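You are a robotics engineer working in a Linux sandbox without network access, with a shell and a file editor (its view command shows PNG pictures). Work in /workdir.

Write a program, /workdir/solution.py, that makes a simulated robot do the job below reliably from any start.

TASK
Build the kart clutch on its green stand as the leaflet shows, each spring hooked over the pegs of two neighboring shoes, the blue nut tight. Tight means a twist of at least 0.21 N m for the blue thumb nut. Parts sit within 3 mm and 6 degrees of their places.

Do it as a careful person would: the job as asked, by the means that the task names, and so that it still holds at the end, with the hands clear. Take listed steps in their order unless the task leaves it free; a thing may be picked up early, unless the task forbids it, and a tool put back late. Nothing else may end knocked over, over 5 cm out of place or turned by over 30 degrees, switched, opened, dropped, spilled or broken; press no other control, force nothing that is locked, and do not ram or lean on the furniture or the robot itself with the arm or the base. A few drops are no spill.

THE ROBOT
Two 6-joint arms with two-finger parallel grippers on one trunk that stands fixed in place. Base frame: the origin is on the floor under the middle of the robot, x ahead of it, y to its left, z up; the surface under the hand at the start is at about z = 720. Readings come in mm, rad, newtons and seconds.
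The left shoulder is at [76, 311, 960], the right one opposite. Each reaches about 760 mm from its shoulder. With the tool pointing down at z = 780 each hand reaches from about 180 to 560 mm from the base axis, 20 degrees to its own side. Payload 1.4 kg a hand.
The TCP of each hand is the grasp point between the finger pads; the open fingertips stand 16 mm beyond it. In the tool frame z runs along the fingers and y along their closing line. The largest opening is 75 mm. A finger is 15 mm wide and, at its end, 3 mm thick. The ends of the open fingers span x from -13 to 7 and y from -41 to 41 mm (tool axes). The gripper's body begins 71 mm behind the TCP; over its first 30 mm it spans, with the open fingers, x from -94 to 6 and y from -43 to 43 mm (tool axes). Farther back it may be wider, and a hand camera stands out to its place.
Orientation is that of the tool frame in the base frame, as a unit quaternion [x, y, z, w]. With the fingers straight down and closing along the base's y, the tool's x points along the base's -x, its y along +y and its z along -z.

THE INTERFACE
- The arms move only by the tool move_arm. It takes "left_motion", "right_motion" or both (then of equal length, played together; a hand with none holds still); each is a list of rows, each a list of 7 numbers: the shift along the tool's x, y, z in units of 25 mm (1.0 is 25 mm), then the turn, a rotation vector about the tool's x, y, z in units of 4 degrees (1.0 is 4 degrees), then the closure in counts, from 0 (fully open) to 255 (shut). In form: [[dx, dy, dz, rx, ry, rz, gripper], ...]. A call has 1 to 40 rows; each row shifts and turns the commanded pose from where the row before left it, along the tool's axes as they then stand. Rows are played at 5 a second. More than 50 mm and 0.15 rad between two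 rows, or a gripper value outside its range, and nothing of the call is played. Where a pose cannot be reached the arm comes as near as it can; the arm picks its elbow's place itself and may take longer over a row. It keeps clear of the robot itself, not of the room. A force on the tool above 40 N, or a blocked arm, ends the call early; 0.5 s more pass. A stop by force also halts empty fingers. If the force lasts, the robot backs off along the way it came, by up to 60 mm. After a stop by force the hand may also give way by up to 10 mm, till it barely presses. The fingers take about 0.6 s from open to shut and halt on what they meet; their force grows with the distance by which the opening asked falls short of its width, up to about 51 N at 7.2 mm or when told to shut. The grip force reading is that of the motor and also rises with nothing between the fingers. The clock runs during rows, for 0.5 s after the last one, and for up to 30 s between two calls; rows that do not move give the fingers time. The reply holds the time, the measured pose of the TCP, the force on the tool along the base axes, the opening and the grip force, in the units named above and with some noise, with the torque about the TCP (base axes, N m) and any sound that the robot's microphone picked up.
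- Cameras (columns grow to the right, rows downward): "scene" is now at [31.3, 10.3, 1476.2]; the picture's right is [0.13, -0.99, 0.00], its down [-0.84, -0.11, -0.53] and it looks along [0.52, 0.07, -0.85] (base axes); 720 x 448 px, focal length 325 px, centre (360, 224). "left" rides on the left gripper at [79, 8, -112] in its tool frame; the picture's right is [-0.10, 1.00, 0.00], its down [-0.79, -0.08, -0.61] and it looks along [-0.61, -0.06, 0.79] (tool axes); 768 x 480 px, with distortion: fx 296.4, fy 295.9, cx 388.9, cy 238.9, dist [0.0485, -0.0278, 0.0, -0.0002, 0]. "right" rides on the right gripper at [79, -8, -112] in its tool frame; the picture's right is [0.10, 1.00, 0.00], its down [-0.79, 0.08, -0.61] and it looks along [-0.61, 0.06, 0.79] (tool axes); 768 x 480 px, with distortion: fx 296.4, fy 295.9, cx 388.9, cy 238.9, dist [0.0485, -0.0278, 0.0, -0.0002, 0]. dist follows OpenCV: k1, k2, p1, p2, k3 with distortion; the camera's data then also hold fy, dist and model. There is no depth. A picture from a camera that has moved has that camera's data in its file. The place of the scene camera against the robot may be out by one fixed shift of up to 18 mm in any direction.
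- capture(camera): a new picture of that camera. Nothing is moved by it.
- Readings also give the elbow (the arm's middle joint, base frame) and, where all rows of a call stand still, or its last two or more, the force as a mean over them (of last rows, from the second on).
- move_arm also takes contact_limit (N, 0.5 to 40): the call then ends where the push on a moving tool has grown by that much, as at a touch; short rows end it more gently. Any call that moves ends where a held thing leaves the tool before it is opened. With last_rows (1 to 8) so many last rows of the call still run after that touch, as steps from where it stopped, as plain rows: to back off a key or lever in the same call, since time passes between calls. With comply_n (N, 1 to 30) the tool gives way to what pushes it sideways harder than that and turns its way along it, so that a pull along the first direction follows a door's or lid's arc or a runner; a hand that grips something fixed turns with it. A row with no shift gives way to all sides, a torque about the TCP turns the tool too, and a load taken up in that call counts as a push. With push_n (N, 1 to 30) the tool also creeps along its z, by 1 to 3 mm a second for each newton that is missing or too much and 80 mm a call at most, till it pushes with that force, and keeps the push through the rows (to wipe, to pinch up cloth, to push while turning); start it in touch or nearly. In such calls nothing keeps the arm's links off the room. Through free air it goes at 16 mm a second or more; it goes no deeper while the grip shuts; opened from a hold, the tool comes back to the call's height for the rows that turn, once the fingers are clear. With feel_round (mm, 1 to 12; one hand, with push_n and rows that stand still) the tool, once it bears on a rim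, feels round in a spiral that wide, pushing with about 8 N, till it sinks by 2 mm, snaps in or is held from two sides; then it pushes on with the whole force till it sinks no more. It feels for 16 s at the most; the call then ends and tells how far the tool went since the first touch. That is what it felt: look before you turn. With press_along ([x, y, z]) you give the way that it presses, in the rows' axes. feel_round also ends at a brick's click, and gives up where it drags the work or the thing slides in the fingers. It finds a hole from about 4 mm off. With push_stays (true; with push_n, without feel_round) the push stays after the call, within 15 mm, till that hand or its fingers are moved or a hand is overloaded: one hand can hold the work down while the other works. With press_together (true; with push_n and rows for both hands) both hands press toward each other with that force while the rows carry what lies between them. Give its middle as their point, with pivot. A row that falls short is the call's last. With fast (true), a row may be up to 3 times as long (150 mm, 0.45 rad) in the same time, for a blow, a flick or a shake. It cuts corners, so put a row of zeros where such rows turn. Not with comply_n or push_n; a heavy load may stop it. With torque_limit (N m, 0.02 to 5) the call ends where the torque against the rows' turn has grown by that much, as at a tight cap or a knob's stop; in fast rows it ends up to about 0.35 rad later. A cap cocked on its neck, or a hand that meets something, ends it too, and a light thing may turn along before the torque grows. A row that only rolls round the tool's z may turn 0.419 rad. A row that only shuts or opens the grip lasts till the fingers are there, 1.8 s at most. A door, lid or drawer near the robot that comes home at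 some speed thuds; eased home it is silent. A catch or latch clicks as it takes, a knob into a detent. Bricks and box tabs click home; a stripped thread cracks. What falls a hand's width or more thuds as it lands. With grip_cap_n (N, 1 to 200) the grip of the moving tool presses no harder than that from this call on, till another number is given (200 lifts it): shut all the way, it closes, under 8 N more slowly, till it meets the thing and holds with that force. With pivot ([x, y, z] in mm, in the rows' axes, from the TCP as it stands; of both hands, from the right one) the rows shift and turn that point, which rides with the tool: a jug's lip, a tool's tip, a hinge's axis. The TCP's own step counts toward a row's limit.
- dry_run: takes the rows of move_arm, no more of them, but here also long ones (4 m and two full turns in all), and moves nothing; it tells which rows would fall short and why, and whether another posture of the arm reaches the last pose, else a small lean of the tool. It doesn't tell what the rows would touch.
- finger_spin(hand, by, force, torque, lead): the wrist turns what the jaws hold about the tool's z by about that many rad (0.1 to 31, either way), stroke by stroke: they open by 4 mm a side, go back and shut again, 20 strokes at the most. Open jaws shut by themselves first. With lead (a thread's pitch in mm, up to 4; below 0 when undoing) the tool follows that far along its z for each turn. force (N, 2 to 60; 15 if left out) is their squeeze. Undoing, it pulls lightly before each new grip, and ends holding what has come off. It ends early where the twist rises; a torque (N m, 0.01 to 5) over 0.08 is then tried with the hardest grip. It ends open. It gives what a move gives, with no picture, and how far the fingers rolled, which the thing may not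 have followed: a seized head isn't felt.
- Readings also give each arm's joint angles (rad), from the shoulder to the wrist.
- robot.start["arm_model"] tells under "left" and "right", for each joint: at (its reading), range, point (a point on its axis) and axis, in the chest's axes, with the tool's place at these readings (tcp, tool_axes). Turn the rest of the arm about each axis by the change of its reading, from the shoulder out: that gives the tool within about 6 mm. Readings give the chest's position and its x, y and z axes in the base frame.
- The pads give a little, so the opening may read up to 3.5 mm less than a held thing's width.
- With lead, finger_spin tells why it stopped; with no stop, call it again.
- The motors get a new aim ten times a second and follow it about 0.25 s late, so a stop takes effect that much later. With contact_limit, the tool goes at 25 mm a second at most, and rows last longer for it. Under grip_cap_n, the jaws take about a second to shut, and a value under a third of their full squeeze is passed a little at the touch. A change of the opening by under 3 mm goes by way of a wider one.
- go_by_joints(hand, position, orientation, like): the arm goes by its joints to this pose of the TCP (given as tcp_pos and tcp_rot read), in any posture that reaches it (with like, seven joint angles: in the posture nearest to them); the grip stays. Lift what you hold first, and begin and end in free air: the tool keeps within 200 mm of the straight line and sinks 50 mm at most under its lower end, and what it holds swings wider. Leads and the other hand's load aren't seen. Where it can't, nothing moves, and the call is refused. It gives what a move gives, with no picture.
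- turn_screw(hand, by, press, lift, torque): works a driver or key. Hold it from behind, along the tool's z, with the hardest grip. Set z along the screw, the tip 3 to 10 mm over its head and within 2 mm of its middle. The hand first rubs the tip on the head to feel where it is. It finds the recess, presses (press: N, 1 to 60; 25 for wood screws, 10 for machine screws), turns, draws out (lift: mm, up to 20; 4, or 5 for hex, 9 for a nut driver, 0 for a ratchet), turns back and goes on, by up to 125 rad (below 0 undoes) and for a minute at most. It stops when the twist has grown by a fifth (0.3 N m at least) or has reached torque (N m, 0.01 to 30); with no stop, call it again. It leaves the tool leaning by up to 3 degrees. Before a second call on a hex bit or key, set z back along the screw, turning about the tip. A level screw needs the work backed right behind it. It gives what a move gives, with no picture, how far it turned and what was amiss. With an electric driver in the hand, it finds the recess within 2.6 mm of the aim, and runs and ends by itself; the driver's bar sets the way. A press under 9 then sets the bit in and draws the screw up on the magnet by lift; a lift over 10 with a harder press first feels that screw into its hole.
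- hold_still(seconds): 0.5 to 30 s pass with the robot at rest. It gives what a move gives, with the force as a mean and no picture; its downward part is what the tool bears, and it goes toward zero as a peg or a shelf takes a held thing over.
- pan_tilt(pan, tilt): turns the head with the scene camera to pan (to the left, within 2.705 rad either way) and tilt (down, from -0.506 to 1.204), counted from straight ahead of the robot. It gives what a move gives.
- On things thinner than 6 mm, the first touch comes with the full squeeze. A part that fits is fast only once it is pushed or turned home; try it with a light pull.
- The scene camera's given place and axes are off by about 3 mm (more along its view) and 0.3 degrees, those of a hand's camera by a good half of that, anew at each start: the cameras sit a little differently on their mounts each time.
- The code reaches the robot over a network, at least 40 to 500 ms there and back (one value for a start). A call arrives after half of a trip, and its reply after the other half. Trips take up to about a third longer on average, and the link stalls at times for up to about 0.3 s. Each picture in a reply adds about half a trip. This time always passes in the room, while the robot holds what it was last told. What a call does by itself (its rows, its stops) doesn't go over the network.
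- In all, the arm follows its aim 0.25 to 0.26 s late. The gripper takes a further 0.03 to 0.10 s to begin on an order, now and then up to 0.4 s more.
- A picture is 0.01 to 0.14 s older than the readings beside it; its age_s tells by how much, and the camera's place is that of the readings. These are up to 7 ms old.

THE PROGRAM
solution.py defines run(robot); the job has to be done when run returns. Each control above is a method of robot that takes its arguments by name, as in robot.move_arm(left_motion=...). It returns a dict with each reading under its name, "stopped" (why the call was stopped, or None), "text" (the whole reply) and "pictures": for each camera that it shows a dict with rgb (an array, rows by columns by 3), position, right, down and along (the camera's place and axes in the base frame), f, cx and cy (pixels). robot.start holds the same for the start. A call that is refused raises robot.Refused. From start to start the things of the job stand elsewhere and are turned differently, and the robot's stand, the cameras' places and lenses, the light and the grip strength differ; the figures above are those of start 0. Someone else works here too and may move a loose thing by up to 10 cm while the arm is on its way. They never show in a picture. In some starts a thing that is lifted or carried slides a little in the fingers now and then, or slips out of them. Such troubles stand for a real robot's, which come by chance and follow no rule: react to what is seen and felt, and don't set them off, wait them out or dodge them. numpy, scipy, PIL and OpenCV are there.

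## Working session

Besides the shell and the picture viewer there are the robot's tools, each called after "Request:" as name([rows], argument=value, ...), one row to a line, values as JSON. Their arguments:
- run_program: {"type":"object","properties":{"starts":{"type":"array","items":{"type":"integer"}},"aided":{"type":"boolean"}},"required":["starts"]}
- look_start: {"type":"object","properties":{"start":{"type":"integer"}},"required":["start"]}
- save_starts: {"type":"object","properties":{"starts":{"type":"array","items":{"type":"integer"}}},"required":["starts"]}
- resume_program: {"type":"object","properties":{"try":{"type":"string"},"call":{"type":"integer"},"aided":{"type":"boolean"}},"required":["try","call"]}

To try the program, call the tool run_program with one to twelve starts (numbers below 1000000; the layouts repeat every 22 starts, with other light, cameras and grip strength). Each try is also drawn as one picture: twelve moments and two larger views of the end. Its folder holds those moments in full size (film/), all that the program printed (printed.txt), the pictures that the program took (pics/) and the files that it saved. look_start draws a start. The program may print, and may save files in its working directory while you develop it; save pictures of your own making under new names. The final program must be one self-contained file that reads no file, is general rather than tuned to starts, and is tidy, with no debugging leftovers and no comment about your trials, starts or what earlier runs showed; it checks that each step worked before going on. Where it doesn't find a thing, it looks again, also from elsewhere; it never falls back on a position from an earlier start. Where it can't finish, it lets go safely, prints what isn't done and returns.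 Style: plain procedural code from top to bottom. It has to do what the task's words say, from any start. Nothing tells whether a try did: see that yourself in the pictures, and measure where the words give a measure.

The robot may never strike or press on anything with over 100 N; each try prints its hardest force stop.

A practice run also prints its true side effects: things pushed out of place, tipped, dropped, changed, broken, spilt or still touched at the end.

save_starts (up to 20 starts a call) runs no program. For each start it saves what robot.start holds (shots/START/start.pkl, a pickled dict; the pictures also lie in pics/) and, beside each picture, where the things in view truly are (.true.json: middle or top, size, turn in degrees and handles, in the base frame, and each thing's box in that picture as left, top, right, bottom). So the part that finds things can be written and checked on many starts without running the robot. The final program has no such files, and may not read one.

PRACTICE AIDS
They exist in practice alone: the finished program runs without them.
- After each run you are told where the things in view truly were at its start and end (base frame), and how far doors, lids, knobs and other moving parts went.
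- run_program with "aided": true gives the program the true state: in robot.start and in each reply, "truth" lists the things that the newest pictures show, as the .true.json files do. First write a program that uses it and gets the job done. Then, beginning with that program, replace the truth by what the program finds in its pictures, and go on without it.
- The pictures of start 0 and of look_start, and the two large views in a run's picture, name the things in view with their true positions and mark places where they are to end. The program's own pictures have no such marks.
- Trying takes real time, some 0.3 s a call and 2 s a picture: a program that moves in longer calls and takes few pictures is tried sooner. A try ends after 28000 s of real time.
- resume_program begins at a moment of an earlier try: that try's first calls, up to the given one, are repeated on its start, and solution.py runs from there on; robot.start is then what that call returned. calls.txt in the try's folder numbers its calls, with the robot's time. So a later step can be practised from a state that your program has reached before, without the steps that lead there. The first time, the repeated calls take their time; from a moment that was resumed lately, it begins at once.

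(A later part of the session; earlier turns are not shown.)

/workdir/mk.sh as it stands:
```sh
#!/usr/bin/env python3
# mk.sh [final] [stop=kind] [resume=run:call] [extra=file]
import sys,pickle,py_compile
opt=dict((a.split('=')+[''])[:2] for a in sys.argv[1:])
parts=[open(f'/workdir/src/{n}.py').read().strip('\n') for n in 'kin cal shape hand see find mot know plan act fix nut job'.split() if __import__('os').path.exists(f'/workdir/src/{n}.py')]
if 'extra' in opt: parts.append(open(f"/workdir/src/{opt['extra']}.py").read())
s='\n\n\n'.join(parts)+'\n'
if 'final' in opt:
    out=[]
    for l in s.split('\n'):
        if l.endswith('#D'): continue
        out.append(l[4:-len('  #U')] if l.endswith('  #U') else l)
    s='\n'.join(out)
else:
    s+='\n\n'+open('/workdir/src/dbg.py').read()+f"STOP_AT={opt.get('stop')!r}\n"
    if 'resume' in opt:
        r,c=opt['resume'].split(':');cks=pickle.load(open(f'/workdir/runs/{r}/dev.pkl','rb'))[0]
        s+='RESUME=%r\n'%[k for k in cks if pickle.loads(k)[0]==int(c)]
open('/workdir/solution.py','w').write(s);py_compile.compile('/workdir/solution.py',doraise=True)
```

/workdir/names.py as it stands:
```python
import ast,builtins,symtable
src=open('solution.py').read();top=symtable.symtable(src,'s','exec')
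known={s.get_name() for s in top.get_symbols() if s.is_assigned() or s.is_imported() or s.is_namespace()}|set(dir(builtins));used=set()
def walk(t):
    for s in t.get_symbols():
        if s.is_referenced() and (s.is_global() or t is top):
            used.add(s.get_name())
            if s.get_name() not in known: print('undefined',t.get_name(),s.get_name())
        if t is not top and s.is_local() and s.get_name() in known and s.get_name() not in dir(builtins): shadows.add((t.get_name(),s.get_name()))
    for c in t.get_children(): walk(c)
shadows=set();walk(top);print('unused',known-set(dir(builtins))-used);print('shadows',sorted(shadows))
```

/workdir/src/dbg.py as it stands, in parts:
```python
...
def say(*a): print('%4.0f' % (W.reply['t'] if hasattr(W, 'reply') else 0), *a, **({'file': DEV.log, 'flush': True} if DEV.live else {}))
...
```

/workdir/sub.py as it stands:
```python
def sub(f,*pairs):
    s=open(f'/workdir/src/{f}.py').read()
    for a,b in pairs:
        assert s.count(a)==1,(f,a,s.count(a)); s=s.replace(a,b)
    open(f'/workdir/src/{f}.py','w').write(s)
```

```bash
cd /workdir && cat src/fix.py
```

```text
# ---- Mounting ----

SPOTS = np.stack(np.meshgrid(*[np.linspace(-6, 6, 41)] * 2, indexing="ij"), -1)


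def mounted(*kinds):
    return [part for part in W.built if part.kind in kinds]


def askew(part):
    """How far a mounted part is shifted sideways and turned from its place on the stand."""
    off = inv(W.built[0].T @ STEP[part.kind].places[part.place]) @ part.T
    return off[1, 3], heading(off[:, 0])


def crookedness(shoe):
    shift, angle = askew(shoe)
    return max(abs(shift) / 3, abs(angle) / math.radians(6))


def adjust(shot, group, sigma, play, others, turns=(0,)):
    """Fits mounted parts, as one, within the play (shift, turn) that the first of them has on its seat."""
    first, sigma = group[0], [sigma[0], sigma[0], 1e-3, 1e-5, 1e-5, sigma[1]]
    fits = [fit(shot, group, first.T, sigma, without(others, *group), 2.0, first.T @ turn(a) @ inv(first.T)) for a in turns]
    move, agree = max(fits, key=lambda result: result[1] - 0.2 * abs(heading(result[0][:, 0])))
    if agree > 0.3:
        seat = seat_pose(STEP[first.kind], first.place)
        off = inv(seat) @ move @ first.T
        move = seat @ turn(np.clip(heading(off[:, 0]), -play[1], play[1]), np.r_[np.clip(off[:2, 3], -play[0], play[0]), 0]) @ inv(first.T)
        for part in group:
            part.T = move @ part.T


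def measure_stand(shot):
    """Fits the stand with all that is on it to a picture, then the plate and the shoes as long as they can be seen."""
    snap("stand", shot)  #D
    stand = W.built[0]
    others = [carried(hand) for hand in SIDE if W.arm[hand].held] + without(neighbours(stand, 120), *W.built)
    frame = turn(heading(stand.T[:, 0]), np.r_[apply(stand.T, [0, 0, 60])[:2], TABLE + 60])
    level = shifted(frame, -60 * UP) @ inv(stand.T)
    move, agree = fit(shot, [thing(part.kind, level @ part.T) for part in W.built], frame, [3, 3, 0.2, 0.002, 0.002, 0.01], others, 4.0)
    if agree > 0.25:
        for part in W.built:
            part.T = move @ level @ part.T
    if mounted("plate") and not mounted("guard"):
        turns = np.radians([0, -2, 2, -4, 4, -6, 6][:1 if W.arm[shot.hand].held else 3 if mounted("shoe") else 7])
        adjust(shot, mounted("plate", "shoe", "weight", "spring"), (1e-3, 0.03), (0, 0.15), others + W.built, turns)
        for shoe in mounted("shoe"):
            weights = [part for part in mounted("weight") if part.place == shoe.place]
            adjust(shot, [shoe] + weights, (0.6, 0.03), (0.9, 0.09), others + W.built)
        for part in mounted("weight", "spring"):
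            part.T = seat_pose(STEP[part.kind], part.place)
    change = inv(frame) @ move @ frame  #D
    say("  stand", "%.2f" % agree, stand.T[:3, 3], change[:3, 3], np.degrees(rotvec(change[:3, :3])), "yaws", np.degrees([askew(p)[1] for p in mounted("plate", "shoe")]).round(1), np.array([askew(p)[0] for p in mounted("shoe")]).round(1))  #D
    show(shot, W.built, others, "stand %.2f" % agree, 640)  #D


def review():
    """Measures what is on the stand from above, with nothing in the way."""
    for shot in itertools.islice(inspect(apply(W.built[0].T, [0, 0, 59]), 190), 1):
        measure_stand(shot)
        measure_stand(shot)


def goal(plan, rise, aside=(0, 0), spin=0.0):
    """The tool's pose that has the held part so far above its seat."""
    return shifted(seat_pose(plan.step, plan.place) @ turn(plan.turn + spin), np.r_[aside, rise]) @ W.arm[plan.hand].grasp


def offset(plan):
    return carried(plan.hand).T[:3, 3] - seat_pose(plan.step, plan.place)[:3, 3]


def look(plan):
    """Measures the seat and the held part. Tells whether the part has slid."""
    shot = shoot(plan.hand)
    measure_stand(shot)
    return measure_held(plan.hand, shot)


def approach(plan):
    """Brings the held part to just above where it has to go on."""
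    travel(plan.hand, goal(plan, plan.step.depth + 6))
    for rise in (17, 6):
        move(plan.hand, goal(plan, plan.step.depth + rise), 8)
        look(plan)


def likeliest(plan, misses):
    """The shift at which the held part most likely goes on, given the places where it has borne on a rim.
    A picture tells least along the line of sight, and the height of these touches tells how far it was out that way."""
    ray = carried(plan.hand).T[:3, 3] - apply(tool(plan.hand), W.mount[plan.hand][:3, 3])
    slant = ray[:2] / -ray[2]
    high = np.percentile([miss[2] for miss in misses], 25) - plan.step.depth if misses else 0.0
    away = SPOTS + 0.5 * np.clip(high, -4, 4) * slant
    spread = 0.85 ** 2 * np.eye(2) + 1.2 ** 2 * np.outer(slant, slant)
    belief = (1 + np.einsum("ijk,kl,ijl->ij", away, np.linalg.inv(spread), away) / 4) ** -3
    for miss in misses:
        belief *= 1 - 0.75 * np.exp(-((SPOTS - miss[:2]) ** 2).sum(-1) / 1.1)
    return SPOTS.reshape(-1, 2)[cv2.GaussianBlur(belief, (0, 0), 3).argmax()]


def engage(plan):
    """Lowers the held part until it goes on; where it bears on a rim, lifts it and tries elsewhere, the plate also in other turns."""
    hand, depth, misses = plan.hand, plan.step.depth, []
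    on = max(depth - 5.5, 1.3)
    for k in range(30):
        if plan.step.kind == "plate" and k % 6 == 0:
            W.arm[hand].grasp, misses = turn(0.09 * (k // 6) * (-1) ** (k // 6)) @ W.arm[hand].grasp, []
        aside = likeliest(plan, misses)
        if k:
            move(hand, goal(plan, depth + 13, aside), 8, free=False)
            move(hand, goal(plan, depth + 5, aside), 3)
        if k % 3 == 2 and look(plan):
            misses = []
        before = offset(plan)
        for push in (11, 15):
            move(hand, goal(plan, max(depth - push, -plan.step.press), aside), 3, free=False)
            after = offset(plan)
            say("  peck", aside, before - depth * UP, after - depth * UP)  #D
            if not on <= after[2] <= depth - 2.5:
                break
        if after[2] >= on:
            misses.append(after if np.linalg.norm(after[:2] - before[:2]) < 3.5 else np.r_[before[:2], after[2]])
        elif plan.step.kind != "spring" or np.linalg.norm(after[:2] - aside) < 3:
            return True
    return False


def slide(plan):
    """Slides the held part down to its seat, rocking it where it sticks."""
    for _ in range(4):
        if offset(plan)[2] > plan.drop + 1.3:
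            move(plan.hand, goal(plan, plan.drop or -plan.step.press), 6, free=False)
        here = offset(plan)[2]
        say("  slid", offset(plan), plan.drop)  #D
        if here < plan.drop + 2.5:
            return True
        circle = [goal(plan, here - 8, (4 * math.cos(a), 4 * math.sin(a))) for a in np.arange(14) * 0.9]
        drive(plan.hand, [angles(plan.hand, T) for T in circle], free=False)
        say("  wiggled", offset(plan))  #D
    return offset(plan)[2] < min(plan.drop + 6, plan.step.depth - 5)


def draw(hand, place):
    """Draws the gripped part round the shaft to a place, with all that it drags along. Returns how far from there it ends."""
    arm, beyond = W.arm[hand], 0.0
    way = unit(np.cross(UP, place[:3, 3] - W.built[0].T[:3, 3]))
    for _ in range(7):
        move(hand, shifted(place, beyond * way - UP) @ arm.grasp, 2, free=False)
        off = (tool(hand) @ inv(arm.grasp) - place)[:3, 3] @ way
        say("  drawn %.1f %.1f" % (beyond, off), (tool(hand) @ inv(arm.grasp) - place)[:3, 3])  #D
        if abs(off) < 0.7:
            break
        beyond = np.clip((beyond if beyond * off < 0 else 0) - 1.2 * off, -12, 12)
    return off


def release(plan, rise=0.0):
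    """Lets go of the held part at its seat and lifts the hand off it."""
    part = let_go(plan.hand, W.arm[plan.hand].hold.width + plan.step.gape)
    part.T, part.place = shifted(seat_pose(plan.step, plan.place) @ turn(plan.turn), rise * UP), plan.place
    W.built.append(part)
    move(plan.hand, shifted(tool(plan.hand), 25 * UP), 10, free=False)
    return part


def stands_in_pocket(shot, T):
    """Whether a picture has brass where a seated weight sticks out of its shoe, and none close around that."""
    inside, around = brass_about(shot, T, 16, 1.6)
    say("  pocket %.2f %.2f" % (np.median(inside), np.percentile(around, 92) / np.median(inside)))  #D
    return np.median(inside) > 0.2 and np.percentile(around, 92) < 0.7 * np.median(inside)


def fit_across(shot, part, rise):
    """Fits a mounted part, from so far above its place, across the line of sight: along it a picture tells little."""
    trial = thing(part.kind, shifted(part.T, rise * UP))
    sight = unit(shot.C[:3, 3] - middle(trial))
    across = unit(np.cross(shot.C[:3, 1], sight))
    frame = pose(np.c_[across, np.cross(sight, across), sight], middle(trial))
    return best_fit(shot, trial, frame, [1.1, 1.1, 0.3, 0.035, 0.035, 0.035], without(W.built, part), [(0, 0, 0)])


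def seated(part, *shots):
    """Whether a part sits on its seat, by these pictures or by more from other sides, and where else it was seen."""
    elsewhere, this = None, STEP[part.kind]
    for shot in itertools.chain(shots, itertools.islice(inspect(middle(part), 170, 0.25), 2)):
        measure_stand(shot)
        snap("seated", shot, shot.hand)  #D
        T, agree = fit_across(shot, part, 0)
        say("  seated %.2f" % agree, middle(thing(part.kind, T)) - middle(part), "tilt %.1f" % math.degrees(math.acos(T[2, 2])))  #D
        show(shot, [thing(part.kind, T)], without(W.built, part), "seated %s %.2f" % (part.kind, agree))  #D
        if agree < max(0.6, this.clear):
            higher = max((fit_across(shot, part, rise) for rise in np.arange(3.5, this.depth + 4, 3.5)), key=lambda result: result[1])
            T, agree = higher if higher[1] > agree + 0.1 else (T, agree)
            say("  raised %.2f" % higher[1], middle(thing(part.kind, higher[0])) - middle(part))  #D
        off = np.linalg.norm(middle(thing(part.kind, T)) - middle(part))
        level = T[2, 2] > math.cos(0.07 + 1 / part.shape.radius)
        if agree > this.clear and off < 2.4 and level and (part.kind != "weight" or stands_in_pocket(shot, T)):
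            return True, None
        elsewhere = T if agree > this.clear and off > 2.4 and part.kind != "weight" else elsewhere
    return False, elsewhere


def confirm(part, *shots):
    """Checks that a part sits on its seat; if not, it counts as loose again."""
    home, elsewhere = seated(part, *shots)
    if not home:
        W.built = without(W.built, part)
        if elsewhere is None:
            raise missing(part)
        part.T = turn(heading(elsewhere[:, 0]), elsewhere[:3, 3])
        raise Setback("the %s has not gone home" % part.kind)


def mount(plan):
    """Brings the held part to its seat, lets go of it and checks that it sits there."""
    hand, this = plan.hand, plan.step
    arm = W.arm[hand]
    approach(plan)
    if not (engage(plan) and slide(plan)):
        move(hand, goal(plan, this.depth + 25), 8, free=False)
        arm.mountable = False
        for part in (arm.held, W.built[0]) if this.kind == "plate" else ():
            part.oriented, part.flats[0] = False, part.flats[0] - 0.15
        raise Setback("the %s does not go on" % this.kind)
    if this.kind == "spring":
        draw(hand, W.built[0].T @ this.places[plan.place] @ turn(plan.turn))
    confirm(release(plan), shoot(hand))


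def set_straight(plan):
    """Grips a mounted shoe and draws it, and the plate with it, to its place."""
    hand, shoe = plan.hand, plan.part
    W.tried.append((hand, shoe.T @ plan.G))
    travel(hand, shifted(shoe.T @ plan.G, 30 * UP))
    measure_stand(shoot(hand))
    grip_part(plan)
    place = W.built[0].T @ STEP["shoe"].places[shoe.place]
    try:
        off = draw(hand, place)
        relax(hand)
    finally:
        open_clear(hand, plan.grip.width + 6)
    lug = askew(mounted("plate")[0])[1] * LUG
    drawn = W.built[0].T @ turn((np.clip(lug, off - 1, off + 1) - lug) / LUG) @ inv(W.built[0].T)
    for part in mounted("plate", "shoe"):
        part.T = drawn @ part.T
    shoe.T = place @ turn(0, (0, np.clip(off, -3, 3), 0))
    move(hand, shifted(tool(hand), 25 * UP), 10, free=False)
    measure_stand(shoot(hand))
    W.tried.pop()


def straighten(holds, enough):
    """The plate and the shoes have play: sets them square on the stand."""
    for _ in range(9):
        review()
        shoes = sorted([shoe for shoe in mounted("shoe") if crookedness(shoe) > enough], key=crookedness, reverse=True)
        plan = next((plan for plan in (taking(shoe, [], {}, holds=holds) for shoe in shoes) if plan.hand), None)
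        say("straighten", np.array([crookedness(shoe) for shoe in mounted("shoe")]), plan and (plan.part.place, plan.hand, math.degrees(plan.tilt), plan.cost))  #D
        truth_report()  #D
        if not plan:
            break
        set_straight(plan)
    if max(map(crookedness, mounted("shoe"))) > 1:
        print("The shoes could not be set quite square.")
    return True
```

```bash
cd /workdir && python3 - <<'E'
from sub import sub
sub('plan',('math.radians(2.8)','math.radians(3.3)'))
E
./mk.sh final && python3 names.py | head -1 && grep -n "radians(3.3)" solution.py && grep -c "#D\|#U\|say(" solution.py; cp -r src src_028; md5sum solution.py
```

```text
unused {'run', 'ConvexHull'}
1441:SPOKES = np.array(QUARTERS) + math.radians(3.3)
0
aa8967e3d96ac148b2f779726defc1e9  solution.py
```

Request:
run_program(starts=[20,21,176,179,181,183,185,188,190,191,193,195], aided=false)

```text
start 20: the program ran to its end; ended at 1673 s after 795 calls; force stops 0; side effects: none; picture: runs/028_start20/film.png
truly, at the start (base frame, mm): black spacer middle [495.0, 143.0, 724.0], turned -67.0 degrees; drive plate middle [625.0, 47.0, 729.0], turned -119.0 degrees; clutch shoe middle [332.0, -279.0, 732.0], turned 148.0 degrees; red spring middle [429.0, -374.0, 735.0], turned -90.0 degrees; clutch shoe middle [430.0, -171.0, 732.0], turned -110.0 degrees; brass weight middle [480.0, -495.0, 732.0], turned 64.0 degrees; red spring middle [479.0, -374.0, 735.0], turned -90.0 degrees; clutch shoe middle [536.0, -176.0, 732.0], turned 91.0 degrees; brass weight middle [479.0, -231.0, 732.0], turned 13.0 degrees; red spring middle [529.0, -373.0, 735.0], turned -90.0 degrees; clutch shoe middle [273.0, 26.0, 732.0], turned -167.0 degrees; red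 spring middle [579.0, -373.0, 735.0], turned -90.0 degrees; bronze bush middle [401.0, 215.0, 740.0], turned -30.0 degrees; gold grease guard middle [245.0, 157.0, 725.0], turned 151.0 degrees; clutch drum middle [248.0, 362.0, 745.0], turned -64.0 degrees; thrust washer middle [505.0, -421.0, 733.0], turned -90.0 degrees
truly, at the end (base frame, mm): bronze bush middle [460.0, 0.0, 795.0], turned -50.0 degrees; gold grease guard middle [459.0, 0.0, 793.0], turned 117.0 degrees; clutch drum middle [460.0, 0.0, 789.0], turned -6.0 degrees; thrust washer middle [461.0, 0.0, 816.0], turned -37.0 degrees; blue thumb nut middle [460.0, 0.0, 826.0], turned -62.0 degrees; parts board middle [507.0, -373.0, 727.0], turned -89.0 degrees
The clutch is built and the nut is tight.

start 21: the program ran to its end; ended at 1795 s after 805 calls; force stops 0; side effects: none; picture: runs/028_start21/film.png
truly, at the start (base frame, mm): black spacer middle [410.0, 280.0, 724.0], turned 108.0 degrees; drive plate middle [588.0, 370.0, 729.0], turned -105.0 degrees; clutch shoe middle [302.0, -132.0, 732.0], turned -170.0 degrees; brass weight middle [564.0, -260.0, 732.0], turned -21.0 degrees; red spring middle [412.0, -166.0, 735.0], turned -89.0 degrees; clutch shoe middle [587.0, 132.0, 732.0], turned 163.0 degrees; brass weight middle [456.0, -57.0, 732.0], turned -52.0 degrees; red spring middle [462.0, -165.0, 735.0], turned -89.0 degrees; clutch shoe middle [423.0, 40.0, 732.0], turned -139.0 degrees; brass weight middle [724.0, -90.0, 732.0], turned 99.0 degrees; red spring middle [512.0, -165.0, 735.0], turned -89.0 degrees; clutch shoe middle [324.0, 30.0, 732.0], turned -86.0 degrees; brass weight middle [498.0, 19.0, 732.0], turned 161.0 degrees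; red spring middle [562.0, -164.0, 735.0], turned -89.0 degrees; bronze bush middle [623.0, 228.0, 740.0], turned -157.0 degrees; gold grease guard middle [436.0, 486.0, 725.0], turned -150.0 degrees
truly, at the end (base frame, mm): gold grease guard middle [460.0, 150.0, 793.0], turned 160.0 degrees; clutch drum middle [460.0, 150.0, 789.0], turned 23.0 degrees; thrust washer middle [461.0, 150.0, 816.0], turned -69.0 degrees; blue thumb nut middle [460.0, 150.0, 825.0], turned -71.0 degrees
The clutch is built and the nut is tight.

start 176: the program ran to its end; ended at 1826 s after 852 calls; force stops 0; side effects: none; picture: runs/028_start176/film.png
truly, at the start (base frame, mm): black spacer middle [645.0, 170.0, 724.0], turned 79.0 degrees; drive plate middle [281.0, 117.0, 729.0], turned 153.0 degrees; clutch shoe middle [203.0, -167.0, 732.0], turned 162.0 degrees; brass weight middle [593.0, 62.0, 732.0], turned 81.0 degrees; red spring middle [415.0, -314.0, 735.0], turned -57.0 degrees; clutch shoe middle [645.0, -75.0, 732.0], turned -12.0 degrees; brass weight middle [724.0, -192.0, 732.0], turned 175.0 degrees; red spring middle [457.0, -287.0, 735.0], turned -57.0 degrees; clutch shoe middle [670.0, 49.0, 732.0], turned -151.0 degrees; brass weight middle [371.0, -28.0, 732.0], turned 152.0 degrees; red spring middle [499.0, -260.0, 735.0], turned -57.0 degrees; clutch shoe middle [459.0, -47.0, 732.0], turned 73.0 degrees; brass weight middle [621.0, -149.0, 732.0], turned -118.0 degrees; red spring middle [541.0, -232.0, 735.0], turned -57.0 degrees; bronze bush middle [633.0, 437.0, 740.0], turned -106.0 degrees; gold grease guard middle [514.0, 549.0, 725.0], turned 106.0 degrees
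truly, at the end (base frame, mm): gold grease guard middle [461.0, 100.0, 793.0], turned 41.0 degrees; clutch drum middle [460.0, 100.0, 789.0], turned -44.0 degrees; thrust washer middle [460.0, 100.0, 816.0], turned -7.0 degrees; blue thumb nut middle [460.0, 100.0, 825.0], turned 51.0 degrees
The clutch is built and the nut is tight.

start 179: the program ran to its end; ended at 2342 s after 968 calls; force stops 0; side effects: none; picture: runs/028_start179/film.png
truly, at the start (base frame, mm): black spacer middle [611.0, 70.0, 724.0], turned -165.0 degrees; drive plate middle [314.0, 142.0, 729.0], turned 76.0 degrees; clutch shoe middle [645.0, -327.0, 732.0], turned -7.0 degrees; brass weight middle [591.0, -392.0, 732.0], turned -136.0 degrees; red spring middle [362.0, -288.0, 735.0], turned -91.0 degrees; clutch shoe middle [617.0, -153.0, 732.0], turned 160.0 degrees; brass weight middle [567.0, -98.0, 732.0], turned 19.0 degrees; red spring middle [412.0, -288.0, 735.0], turned -91.0 degrees; clutch shoe middle [510.0, 191.0, 732.0], turned -9.0 degrees; brass weight middle [501.0, -404.0, 732.0], turned 50.0 degrees; red spring middle [462.0, -289.0, 735.0], turned -91.0 degrees; clutch shoe middle [353.0, -155.0, 732.0], turned -51.0 degrees; brass weight middle [446.0, -131.0, 732.0], turned -17.0 degrees; red spring middle [512.0, -290.0, 735.0], turned -91.0 degrees; bronze bush middle [376.0, 351.0, 740.0], turned 49.0 degrees; gold grease guard middle [469.0, 475.0, 725.0], turned -69.0 degrees
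truly, at the end (base frame, mm): gold grease guard middle [461.0, 50.0, 793.0], turned -110.0 degrees; clutch drum middle [460.0, 50.0, 789.0], turned -111.0 degrees; thrust washer middle [461.0, 50.0, 816.0], turned -71.0 degrees; blue thumb nut middle [460.0, 50.0, 826.0], turned -179.0 degrees; parts board middle [438.0, -289.0, 727.0], turned -91.0 degrees
The clutch is built and the nut is tight.

start 181: the program ran to its end; ended at 2086 s after 892 calls; force stops 0; side effects: none; picture: runs/028_start181/film.png
truly, at the start (base frame, mm): black spacer middle [424.0, 318.0, 724.0], turned -102.0 degrees; drive plate middle [295.0, 137.0, 729.0], turned -157.0 degrees; clutch shoe middle [442.0, -108.0, 732.0], turned 66.0 degrees; brass weight middle [616.0, -152.0, 732.0], turned -26.0 degrees; red spring middle [415.0, -295.0, 735.0], turned -90.0 degrees; clutch shoe middle [435.0, -446.0, 732.0], turned 164.0 degrees; red spring middle [465.0, -295.0, 735.0], turned -90.0 degrees; clutch shoe middle [580.0, -98.0, 732.0], turned 109.0 degrees; brass weight middle [619.0, -21.0, 732.0], turned 38.0 degrees; red spring middle [515.0, -295.0, 735.0], turned -90.0 degrees; clutch shoe middle [246.0, -241.0, 732.0], turned -148.0 degrees; brass weight middle [376.0, -119.0, 732.0], turned 139.0 degrees; red spring middle [565.0, -295.0, 735.0], turned -90.0 degrees; bronze bush middle [545.0, 1.0, 740.0], turned 87.0 degrees; gold grease guard middle [267.0, 340.0, 725.0], turned -109.0 degrees; clutch drum middle [610.0, 178.0, 745.0], turned -137.0 degrees
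truly, at the end (base frame, mm): gold grease guard middle [460.0, 50.0, 793.0], turned 170.0 degrees; clutch drum middle [460.0, 51.0, 789.0], turned -171.0 degrees; thrust washer middle [459.0, 50.0, 816.0], turned -70.0 degrees; blue thumb nut middle [460.0, 50.0, 825.0], turned -22.0 degrees
The clutch is built and the nut is tight.

start 183: the program ran to its end; ended at 1815 s after 831 calls; force stops 0; side effects: none; picture: runs/028_start183/film.png
truly, at the start (base frame, mm): black spacer middle [366.0, 376.0, 724.0], turned 78.0 degrees; drive plate middle [516.0, -73.0, 729.0], turned -6.0 degrees; clutch shoe middle [638.0, -199.0, 732.0], turned -68.0 degrees; brass weight middle [703.0, -37.0, 732.0], turned 66.0 degrees; red spring middle [406.0, -250.0, 735.0], turned -90.0 degrees; clutch shoe middle [358.0, -135.0, 732.0], turned -169.0 degrees; red spring middle [456.0, -251.0, 735.0], turned -90.0 degrees; clutch shoe middle [470.0, -407.0, 732.0], turned 54.0 degrees; brass weight middle [521.0, -159.0, 732.0], turned 39.0 degrees; red spring middle [506.0, -251.0, 735.0], turned -90.0 degrees; clutch shoe middle [551.0, 119.0, 732.0], turned -174.0 degrees; brass weight middle [440.0, -70.0, 732.0], turned -28.0 degrees; red spring middle [556.0, -251.0, 735.0], turned -90.0 degrees; bronze bush middle [352.0, 63.0, 740.0], turned -113.0 degrees; gold grease guard middle [437.0, 273.0, 725.0], turned -60.0 degrees; clutch drum middle [648.0, 84.0, 745.0], turned -12.0 degrees
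truly, at the end (base frame, mm): gold grease guard middle [460.0, 100.0, 793.0], turned -88.0 degrees; clutch drum middle [461.0, 100.0, 789.0], turned 70.0 degrees; thrust washer middle [461.0, 100.0, 816.0], turned -36.0 degrees; blue thumb nut middle [460.0, 100.0, 825.0], turned -22.0 degrees
The clutch is built and the nut is tight.

start 185: the program ran to its end; ended at 2217 s after 985 calls; force stops 0; side effects: none; picture: runs/028_start185/film.png
truly, at the start (base frame, mm): black spacer middle [316.0, 32.0, 724.0], turned 10.0 degrees; drive plate middle [466.0, 211.0, 729.0], turned -76.0 degrees; clutch shoe middle [296.0, -192.0, 732.0], turned 88.0 degrees; brass weight middle [502.0, -225.0, 732.0], turned -75.0 degrees; red spring middle [415.0, -345.0, 735.0], turned -90.0 degrees; clutch shoe middle [573.0, -201.0, 732.0], turned -40.0 degrees; brass weight middle [600.0, -256.0, 732.0], turned -97.0 degrees; red spring middle [465.0, -345.0, 735.0], turned -90.0 degrees; clutch shoe middle [589.0, 65.0, 732.0], turned 108.0 degrees; brass weight middle [391.0, -138.0, 732.0], turned -88.0 degrees; red spring middle [515.0, -345.0, 735.0], turned -90.0 degrees; clutch shoe middle [591.0, -89.0, 732.0], turned 107.0 degrees; red spring middle [565.0, -345.0, 735.0], turned -90.0 degrees; bronze bush middle [563.0, 125.0, 740.0], turned 75.0 degrees; gold grease guard middle [482.0, 463.0, 725.0], turned -146.0 degrees; clutch drum middle [625.0, 278.0, 745.0], turned 49.0 degrees
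truly, at the end (base frame, mm): gold grease guard middle [460.0, 0.0, 793.0], turned 136.0 degrees; clutch drum middle [460.0, 0.0, 789.0], turned -6.0 degrees; thrust washer middle [461.0, 0.0, 816.0], turned -40.0 degrees; blue thumb nut middle [460.0, 0.0, 825.0], turned -101.0 degrees; parts board middle [491.0, -345.0, 727.0], turned -90.0 degrees
The clutch is built and the nut is tight.

start 188: the program ran to its end; ended at 4253 s after 1371 calls; force stops 0; side effects: none; picture: runs/028_start188/film.png
truly, at the start (base frame, mm): black spacer middle [377.0, 243.0, 724.0], turned 159.0 degrees; drive plate middle [390.0, 393.0, 729.0], turned -41.0 degrees; clutch shoe middle [245.0, 70.0, 732.0], turned 145.0 degrees; brass weight middle [437.0, 37.0, 732.0], turned 33.0 degrees; red spring middle [415.0, -195.0, 735.0], turned -90.0 degrees; clutch shoe middle [327.0, 102.0, 732.0], turned 46.0 degrees; brass weight middle [445.0, -81.0, 732.0], turned -123.0 degrees; red spring middle [465.0, -195.0, 735.0], turned -90.0 degrees; clutch shoe middle [565.0, -10.0, 732.0], turned 38.0 degrees; brass weight middle [677.0, -15.0, 732.0], turned 92.0 degrees; red spring middle [515.0, -195.0, 735.0], turned -90.0 degrees; clutch shoe middle [388.0, -331.0, 732.0], turned 26.0 degrees; brass weight middle [324.0, -126.0, 732.0], turned 30.0 degrees; red spring middle [565.0, -195.0, 735.0], turned -90.0 degrees; bronze bush middle [230.0, 136.0, 740.0], turned 13.0 degrees; gold grease guard middle [624.0, 332.0, 725.0], turned -13.0 degrees
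truly, at the end (base frame, mm): drive plate middle [460.0, 150.0, 767.0], turned -94.0 degrees; clutch shoe middle [462.0, 183.0, 775.0], turned 82.0 degrees; brass weight middle [488.0, 160.0, 775.0], turned 58.0 degrees; red spring middle [415.0, -195.0, 735.0], turned -90.0 degrees; clutch shoe middle [427.0, 152.0, 775.0], turned 175.0 degrees; brass weight middle [431.0, 139.0, 775.0], turned -129.0 degrees; red spring middle [465.0, -195.0, 735.0], turned -90.0 degrees; clutch shoe middle [493.0, 148.0, 775.0], turned -3.0 degrees; brass weight middle [449.0, 180.0, 775.0], turned 143.0 degrees; red spring middle [515.0, -195.0, 735.0], turned -90.0 degrees; clutch shoe middle [457.0, 117.0, 775.0], turned -94.0 degrees; brass weight middle [470.0, 121.0, 775.0], turned -5.0 degrees; bronze bush middle [230.0, 136.0, 740.0], turned 13.0 degrees; gold grease guard middle [624.0, 332.0, 725.0], turned -13.0 degrees; clutch drum middle [625.0, 122.0, 745.0], turned 147.0 degrees; thrust washer middle [490.0, -243.0, 733.0], turned -90.0 degrees
Stopped, because the weight cannot be found. Not done: weight, spring, bush, guard, drum, washer, nut, tightening.

start 190: the program ran to its end; ended at 1793 s after 864 calls; force stops 0; side effects: none; picture: runs/028_start190/film.png
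truly, at the start (base frame, mm): black spacer middle [476.0, 109.0, 724.0], turned 142.0 degrees; drive plate middle [330.0, 251.0, 729.0], turned -66.0 degrees; clutch shoe middle [349.0, -195.0, 732.0], turned 153.0 degrees; brass weight middle [569.0, -286.0, 732.0], turned 112.0 degrees; red spring middle [325.0, -385.0, 735.0], turned -85.0 degrees; clutch shoe middle [542.0, -227.0, 732.0], turned 21.0 degrees; brass weight middle [628.0, -107.0, 732.0], turned 22.0 degrees; red spring middle [374.0, -381.0, 735.0], turned -85.0 degrees; clutch shoe middle [585.0, 72.0, 732.0], turned 43.0 degrees; brass weight middle [528.0, -156.0, 732.0], turned 18.0 degrees; red spring middle [424.0, -377.0, 735.0], turned -85.0 degrees; clutch shoe middle [761.0, -312.0, 732.0], turned -24.0 degrees; brass weight middle [405.0, -245.0, 732.0], turned -31.0 degrees; red spring middle [474.0, -372.0, 735.0], turned -85.0 degrees; bronze bush middle [329.0, 42.0, 740.0], turned 177.0 degrees; gold grease guard middle [585.0, 364.0, 725.0], turned 138.0 degrees
truly, at the end (base frame, mm): gold grease guard middle [461.0, 0.0, 793.0], turned 90.0 degrees; clutch drum middle [461.0, 0.0, 789.0], turned -36.0 degrees; thrust washer middle [460.0, -1.0, 816.0], turned -32.0 degrees; blue thumb nut middle [460.0, 0.0, 826.0], turned -149.0 degrees; parts board middle [400.0, -378.0, 727.0], turned -85.0 degrees
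The clutch is built and the nut is tight.

start 191: the program ran to its end; ended at 1931 s after 887 calls; force stops 0; side effects: none; picture: runs/028_start191/film.png
truly, at the start (base frame, mm): black spacer middle [434.0, 276.0, 724.0], turned -115.0 degrees; drive plate middle [303.0, 109.0, 729.0], turned -81.0 degrees; clutch shoe middle [372.0, -9.0, 732.0], turned -50.0 degrees; brass weight middle [284.0, -103.0, 732.0], turned -134.0 degrees; red spring middle [428.0, -237.0, 735.0], turned -93.0 degrees; clutch shoe middle [665.0, -107.0, 732.0], turned -143.0 degrees; brass weight middle [406.0, -97.0, 732.0], turned 35.0 degrees; red spring middle [478.0, -240.0, 735.0], turned -93.0 degrees; clutch shoe middle [211.0, -239.0, 732.0], turned 4.0 degrees; brass weight middle [521.0, -377.0, 732.0], turned 85.0 degrees; red spring middle [528.0, -243.0, 735.0], turned -93.0 degrees; clutch shoe middle [636.0, 37.0, 732.0], turned 63.0 degrees; brass weight middle [749.0, -253.0, 732.0], turned -86.0 degrees; red spring middle [578.0, -245.0, 735.0], turned -93.0 degrees; bronze bush middle [233.0, 220.0, 740.0], turned -147.0 degrees; gold grease guard middle [592.0, 427.0, 725.0], turned 123.0 degrees
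truly, at the end (base frame, mm): gold grease guard middle [461.0, 100.0, 793.0], turned 90.0 degrees; clutch drum middle [461.0, 100.0, 789.0], turned -51.0 degrees; thrust washer middle [460.0, 100.0, 816.0], turned -56.0 degrees; blue thumb nut middle [460.0, 100.0, 825.0], turned 34.0 degrees
The clutch is built and the nut is tight.

start 193: the program ran to its end; ended at 1831 s after 863 calls; force stops 0; side effects: none; picture: runs/028_start193/film.png
truly, at the start (base frame, mm): black spacer middle [438.0, 403.0, 724.0], turned -156.0 degrees; drive plate middle [675.0, -13.0, 729.0], turned -7.0 degrees; clutch shoe middle [517.0, -180.0, 732.0], turned -19.0 degrees; red spring middle [479.0, -360.0, 735.0], turned -100.0 degrees; clutch shoe middle [673.0, -238.0, 732.0], turned 128.0 degrees; brass weight middle [567.0, -140.0, 732.0], turned -144.0 degrees; red spring middle [528.0, -369.0, 735.0], turned -100.0 degrees; clutch shoe middle [288.0, -219.0, 732.0], turned 153.0 degrees; brass weight middle [499.0, -276.0, 725.0], turned 169.0 degrees; red spring middle [577.0, -378.0, 735.0], turned -100.0 degrees; clutch shoe middle [506.0, -535.0, 732.0], turned 163.0 degrees; brass weight middle [628.0, -183.0, 732.0], turned 144.0 degrees; red spring middle [626.0, -387.0, 735.0], turned -100.0 degrees; bronze bush middle [550.0, 272.0, 740.0], turned 171.0 degrees; gold grease guard middle [630.0, 197.0, 725.0], turned -1.0 degrees; clutch drum middle [466.0, 78.0, 745.0], turned -35.0 degrees
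truly, at the end (base frame, mm): gold grease guard middle [511.0, -50.0, 793.0], turned -49.0 degrees; clutch drum middle [510.0, -50.0, 789.0], turned 159.0 degrees; thrust washer middle [510.0, -50.0, 816.0], turned -52.0 degrees; blue thumb nut middle [510.0, -50.0, 825.0], turned -74.0 degrees
The clutch is built and the nut is tight.

start 195: the program ran to its end; ended at 1833 s after 894 calls; force stops 0; side effects: none; picture: runs/028_start195/film.png
truly, at the start (base frame, mm): black spacer middle [345.0, -71.0, 724.0], turned 140.0 degrees; drive plate middle [435.0, 153.0, 729.0], turned -52.0 degrees; clutch shoe middle [611.0, 24.0, 732.0], turned 86.0 degrees; brass weight middle [489.0, -159.0, 732.0], turned 108.0 degrees; red spring middle [388.0, -357.0, 735.0], turned -70.0 degrees; clutch shoe middle [317.0, -155.0, 732.0], turned 173.0 degrees; brass weight middle [658.0, -276.0, 732.0], turned -1.0 degrees; red spring middle [436.0, -340.0, 735.0], turned -70.0 degrees; clutch shoe middle [657.0, -170.0, 732.0], turned -121.0 degrees; brass weight middle [502.0, -489.0, 732.0], turned 74.0 degrees; red spring middle [483.0, -324.0, 735.0], turned -70.0 degrees; clutch shoe middle [663.0, -47.0, 732.0], turned 146.0 degrees; brass weight middle [548.0, -151.0, 732.0], turned -5.0 degrees; red spring middle [530.0, -307.0, 735.0], turned -70.0 degrees; bronze bush middle [322.0, 157.0, 740.0], turned -165.0 degrees; gold grease guard middle [468.0, 367.0, 725.0], turned -73.0 degrees
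truly, at the end (base frame, mm): gold grease guard middle [461.0, 0.0, 793.0], turned -109.0 degrees; clutch drum middle [460.0, 0.0, 789.0], turned 82.0 degrees; thrust washer middle [460.0, 0.0, 816.0], turned -21.0 degrees; blue thumb nut middle [460.0, 0.0, 825.0], turned -25.0 degrees; parts board middle [458.0, -332.0, 727.0], turned -71.0 degrees
The clutch is built and the nut is tight.
```

View /workdir/runs/028_start188/film.png

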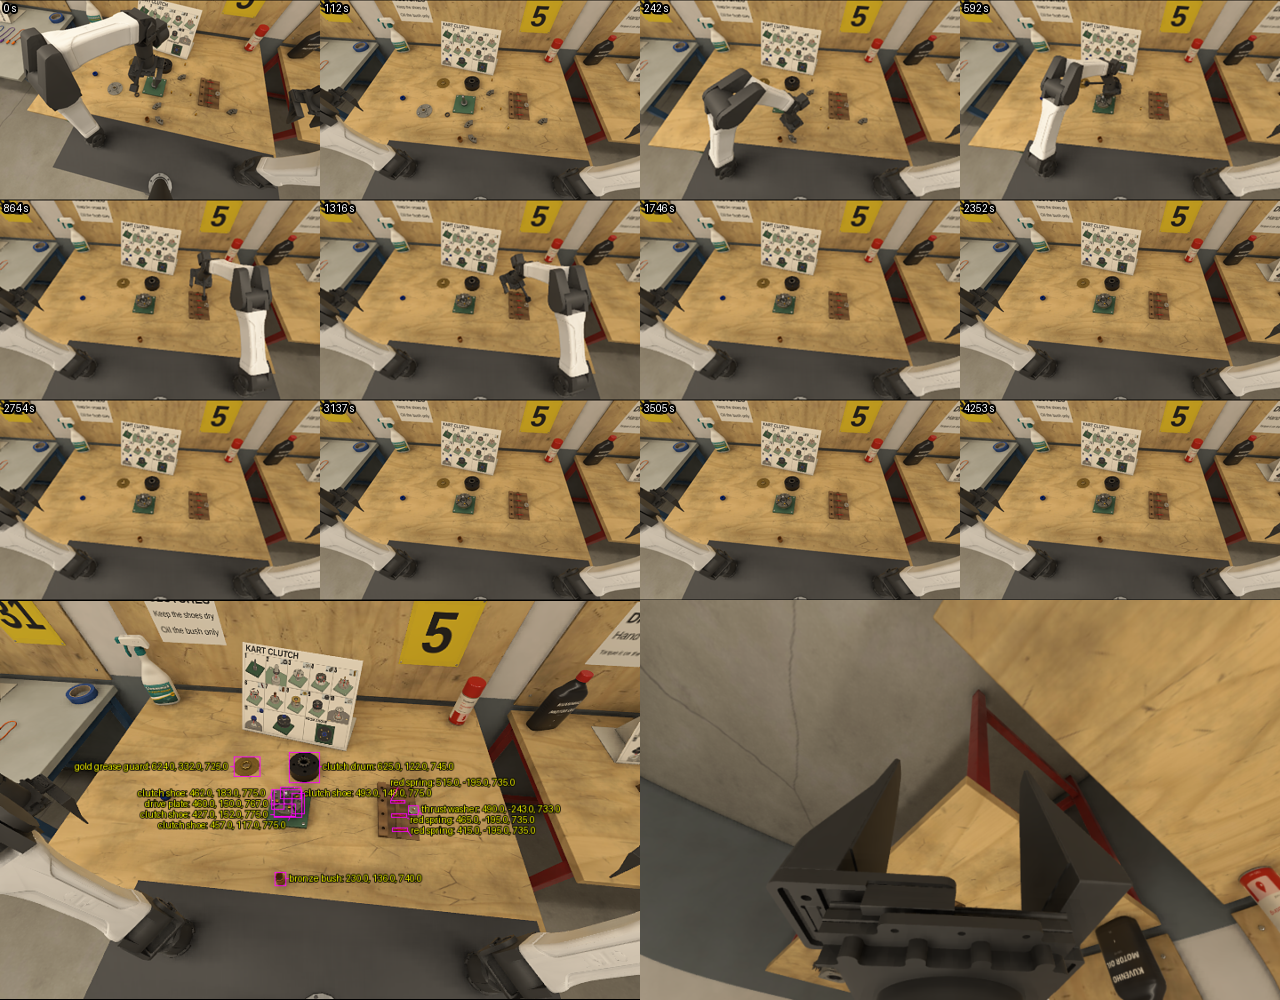

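```bash
cd /workdir; ls runs/028_start188 runs/028_start188/pics | head -20; ls runs/028_start188/pics | wc -l; sed -n '1,5p' runs/028_start188/calls.txt | cut -c1-200; grep -n -i "left the tool\|stopped" runs/028_start188/calls.txt | cut -c1-200 | head
```

```text
runs/028_start188:
calls.txt
film
film.png
pics
printed.txt
solution.py

runs/028_start188/pics:
000_left.json
000_left.png
000_right.json
000_right.png
000_scene.json
000_scene.png
005_left.json
005_left.png
008_left.json
008_left.png
011_left.json
1124
1 4.4 s move_arm
2 8.4 s move_arm
3 10.9 s move_arm
4 11.3 s capture
5 14.6 s move_arm
```

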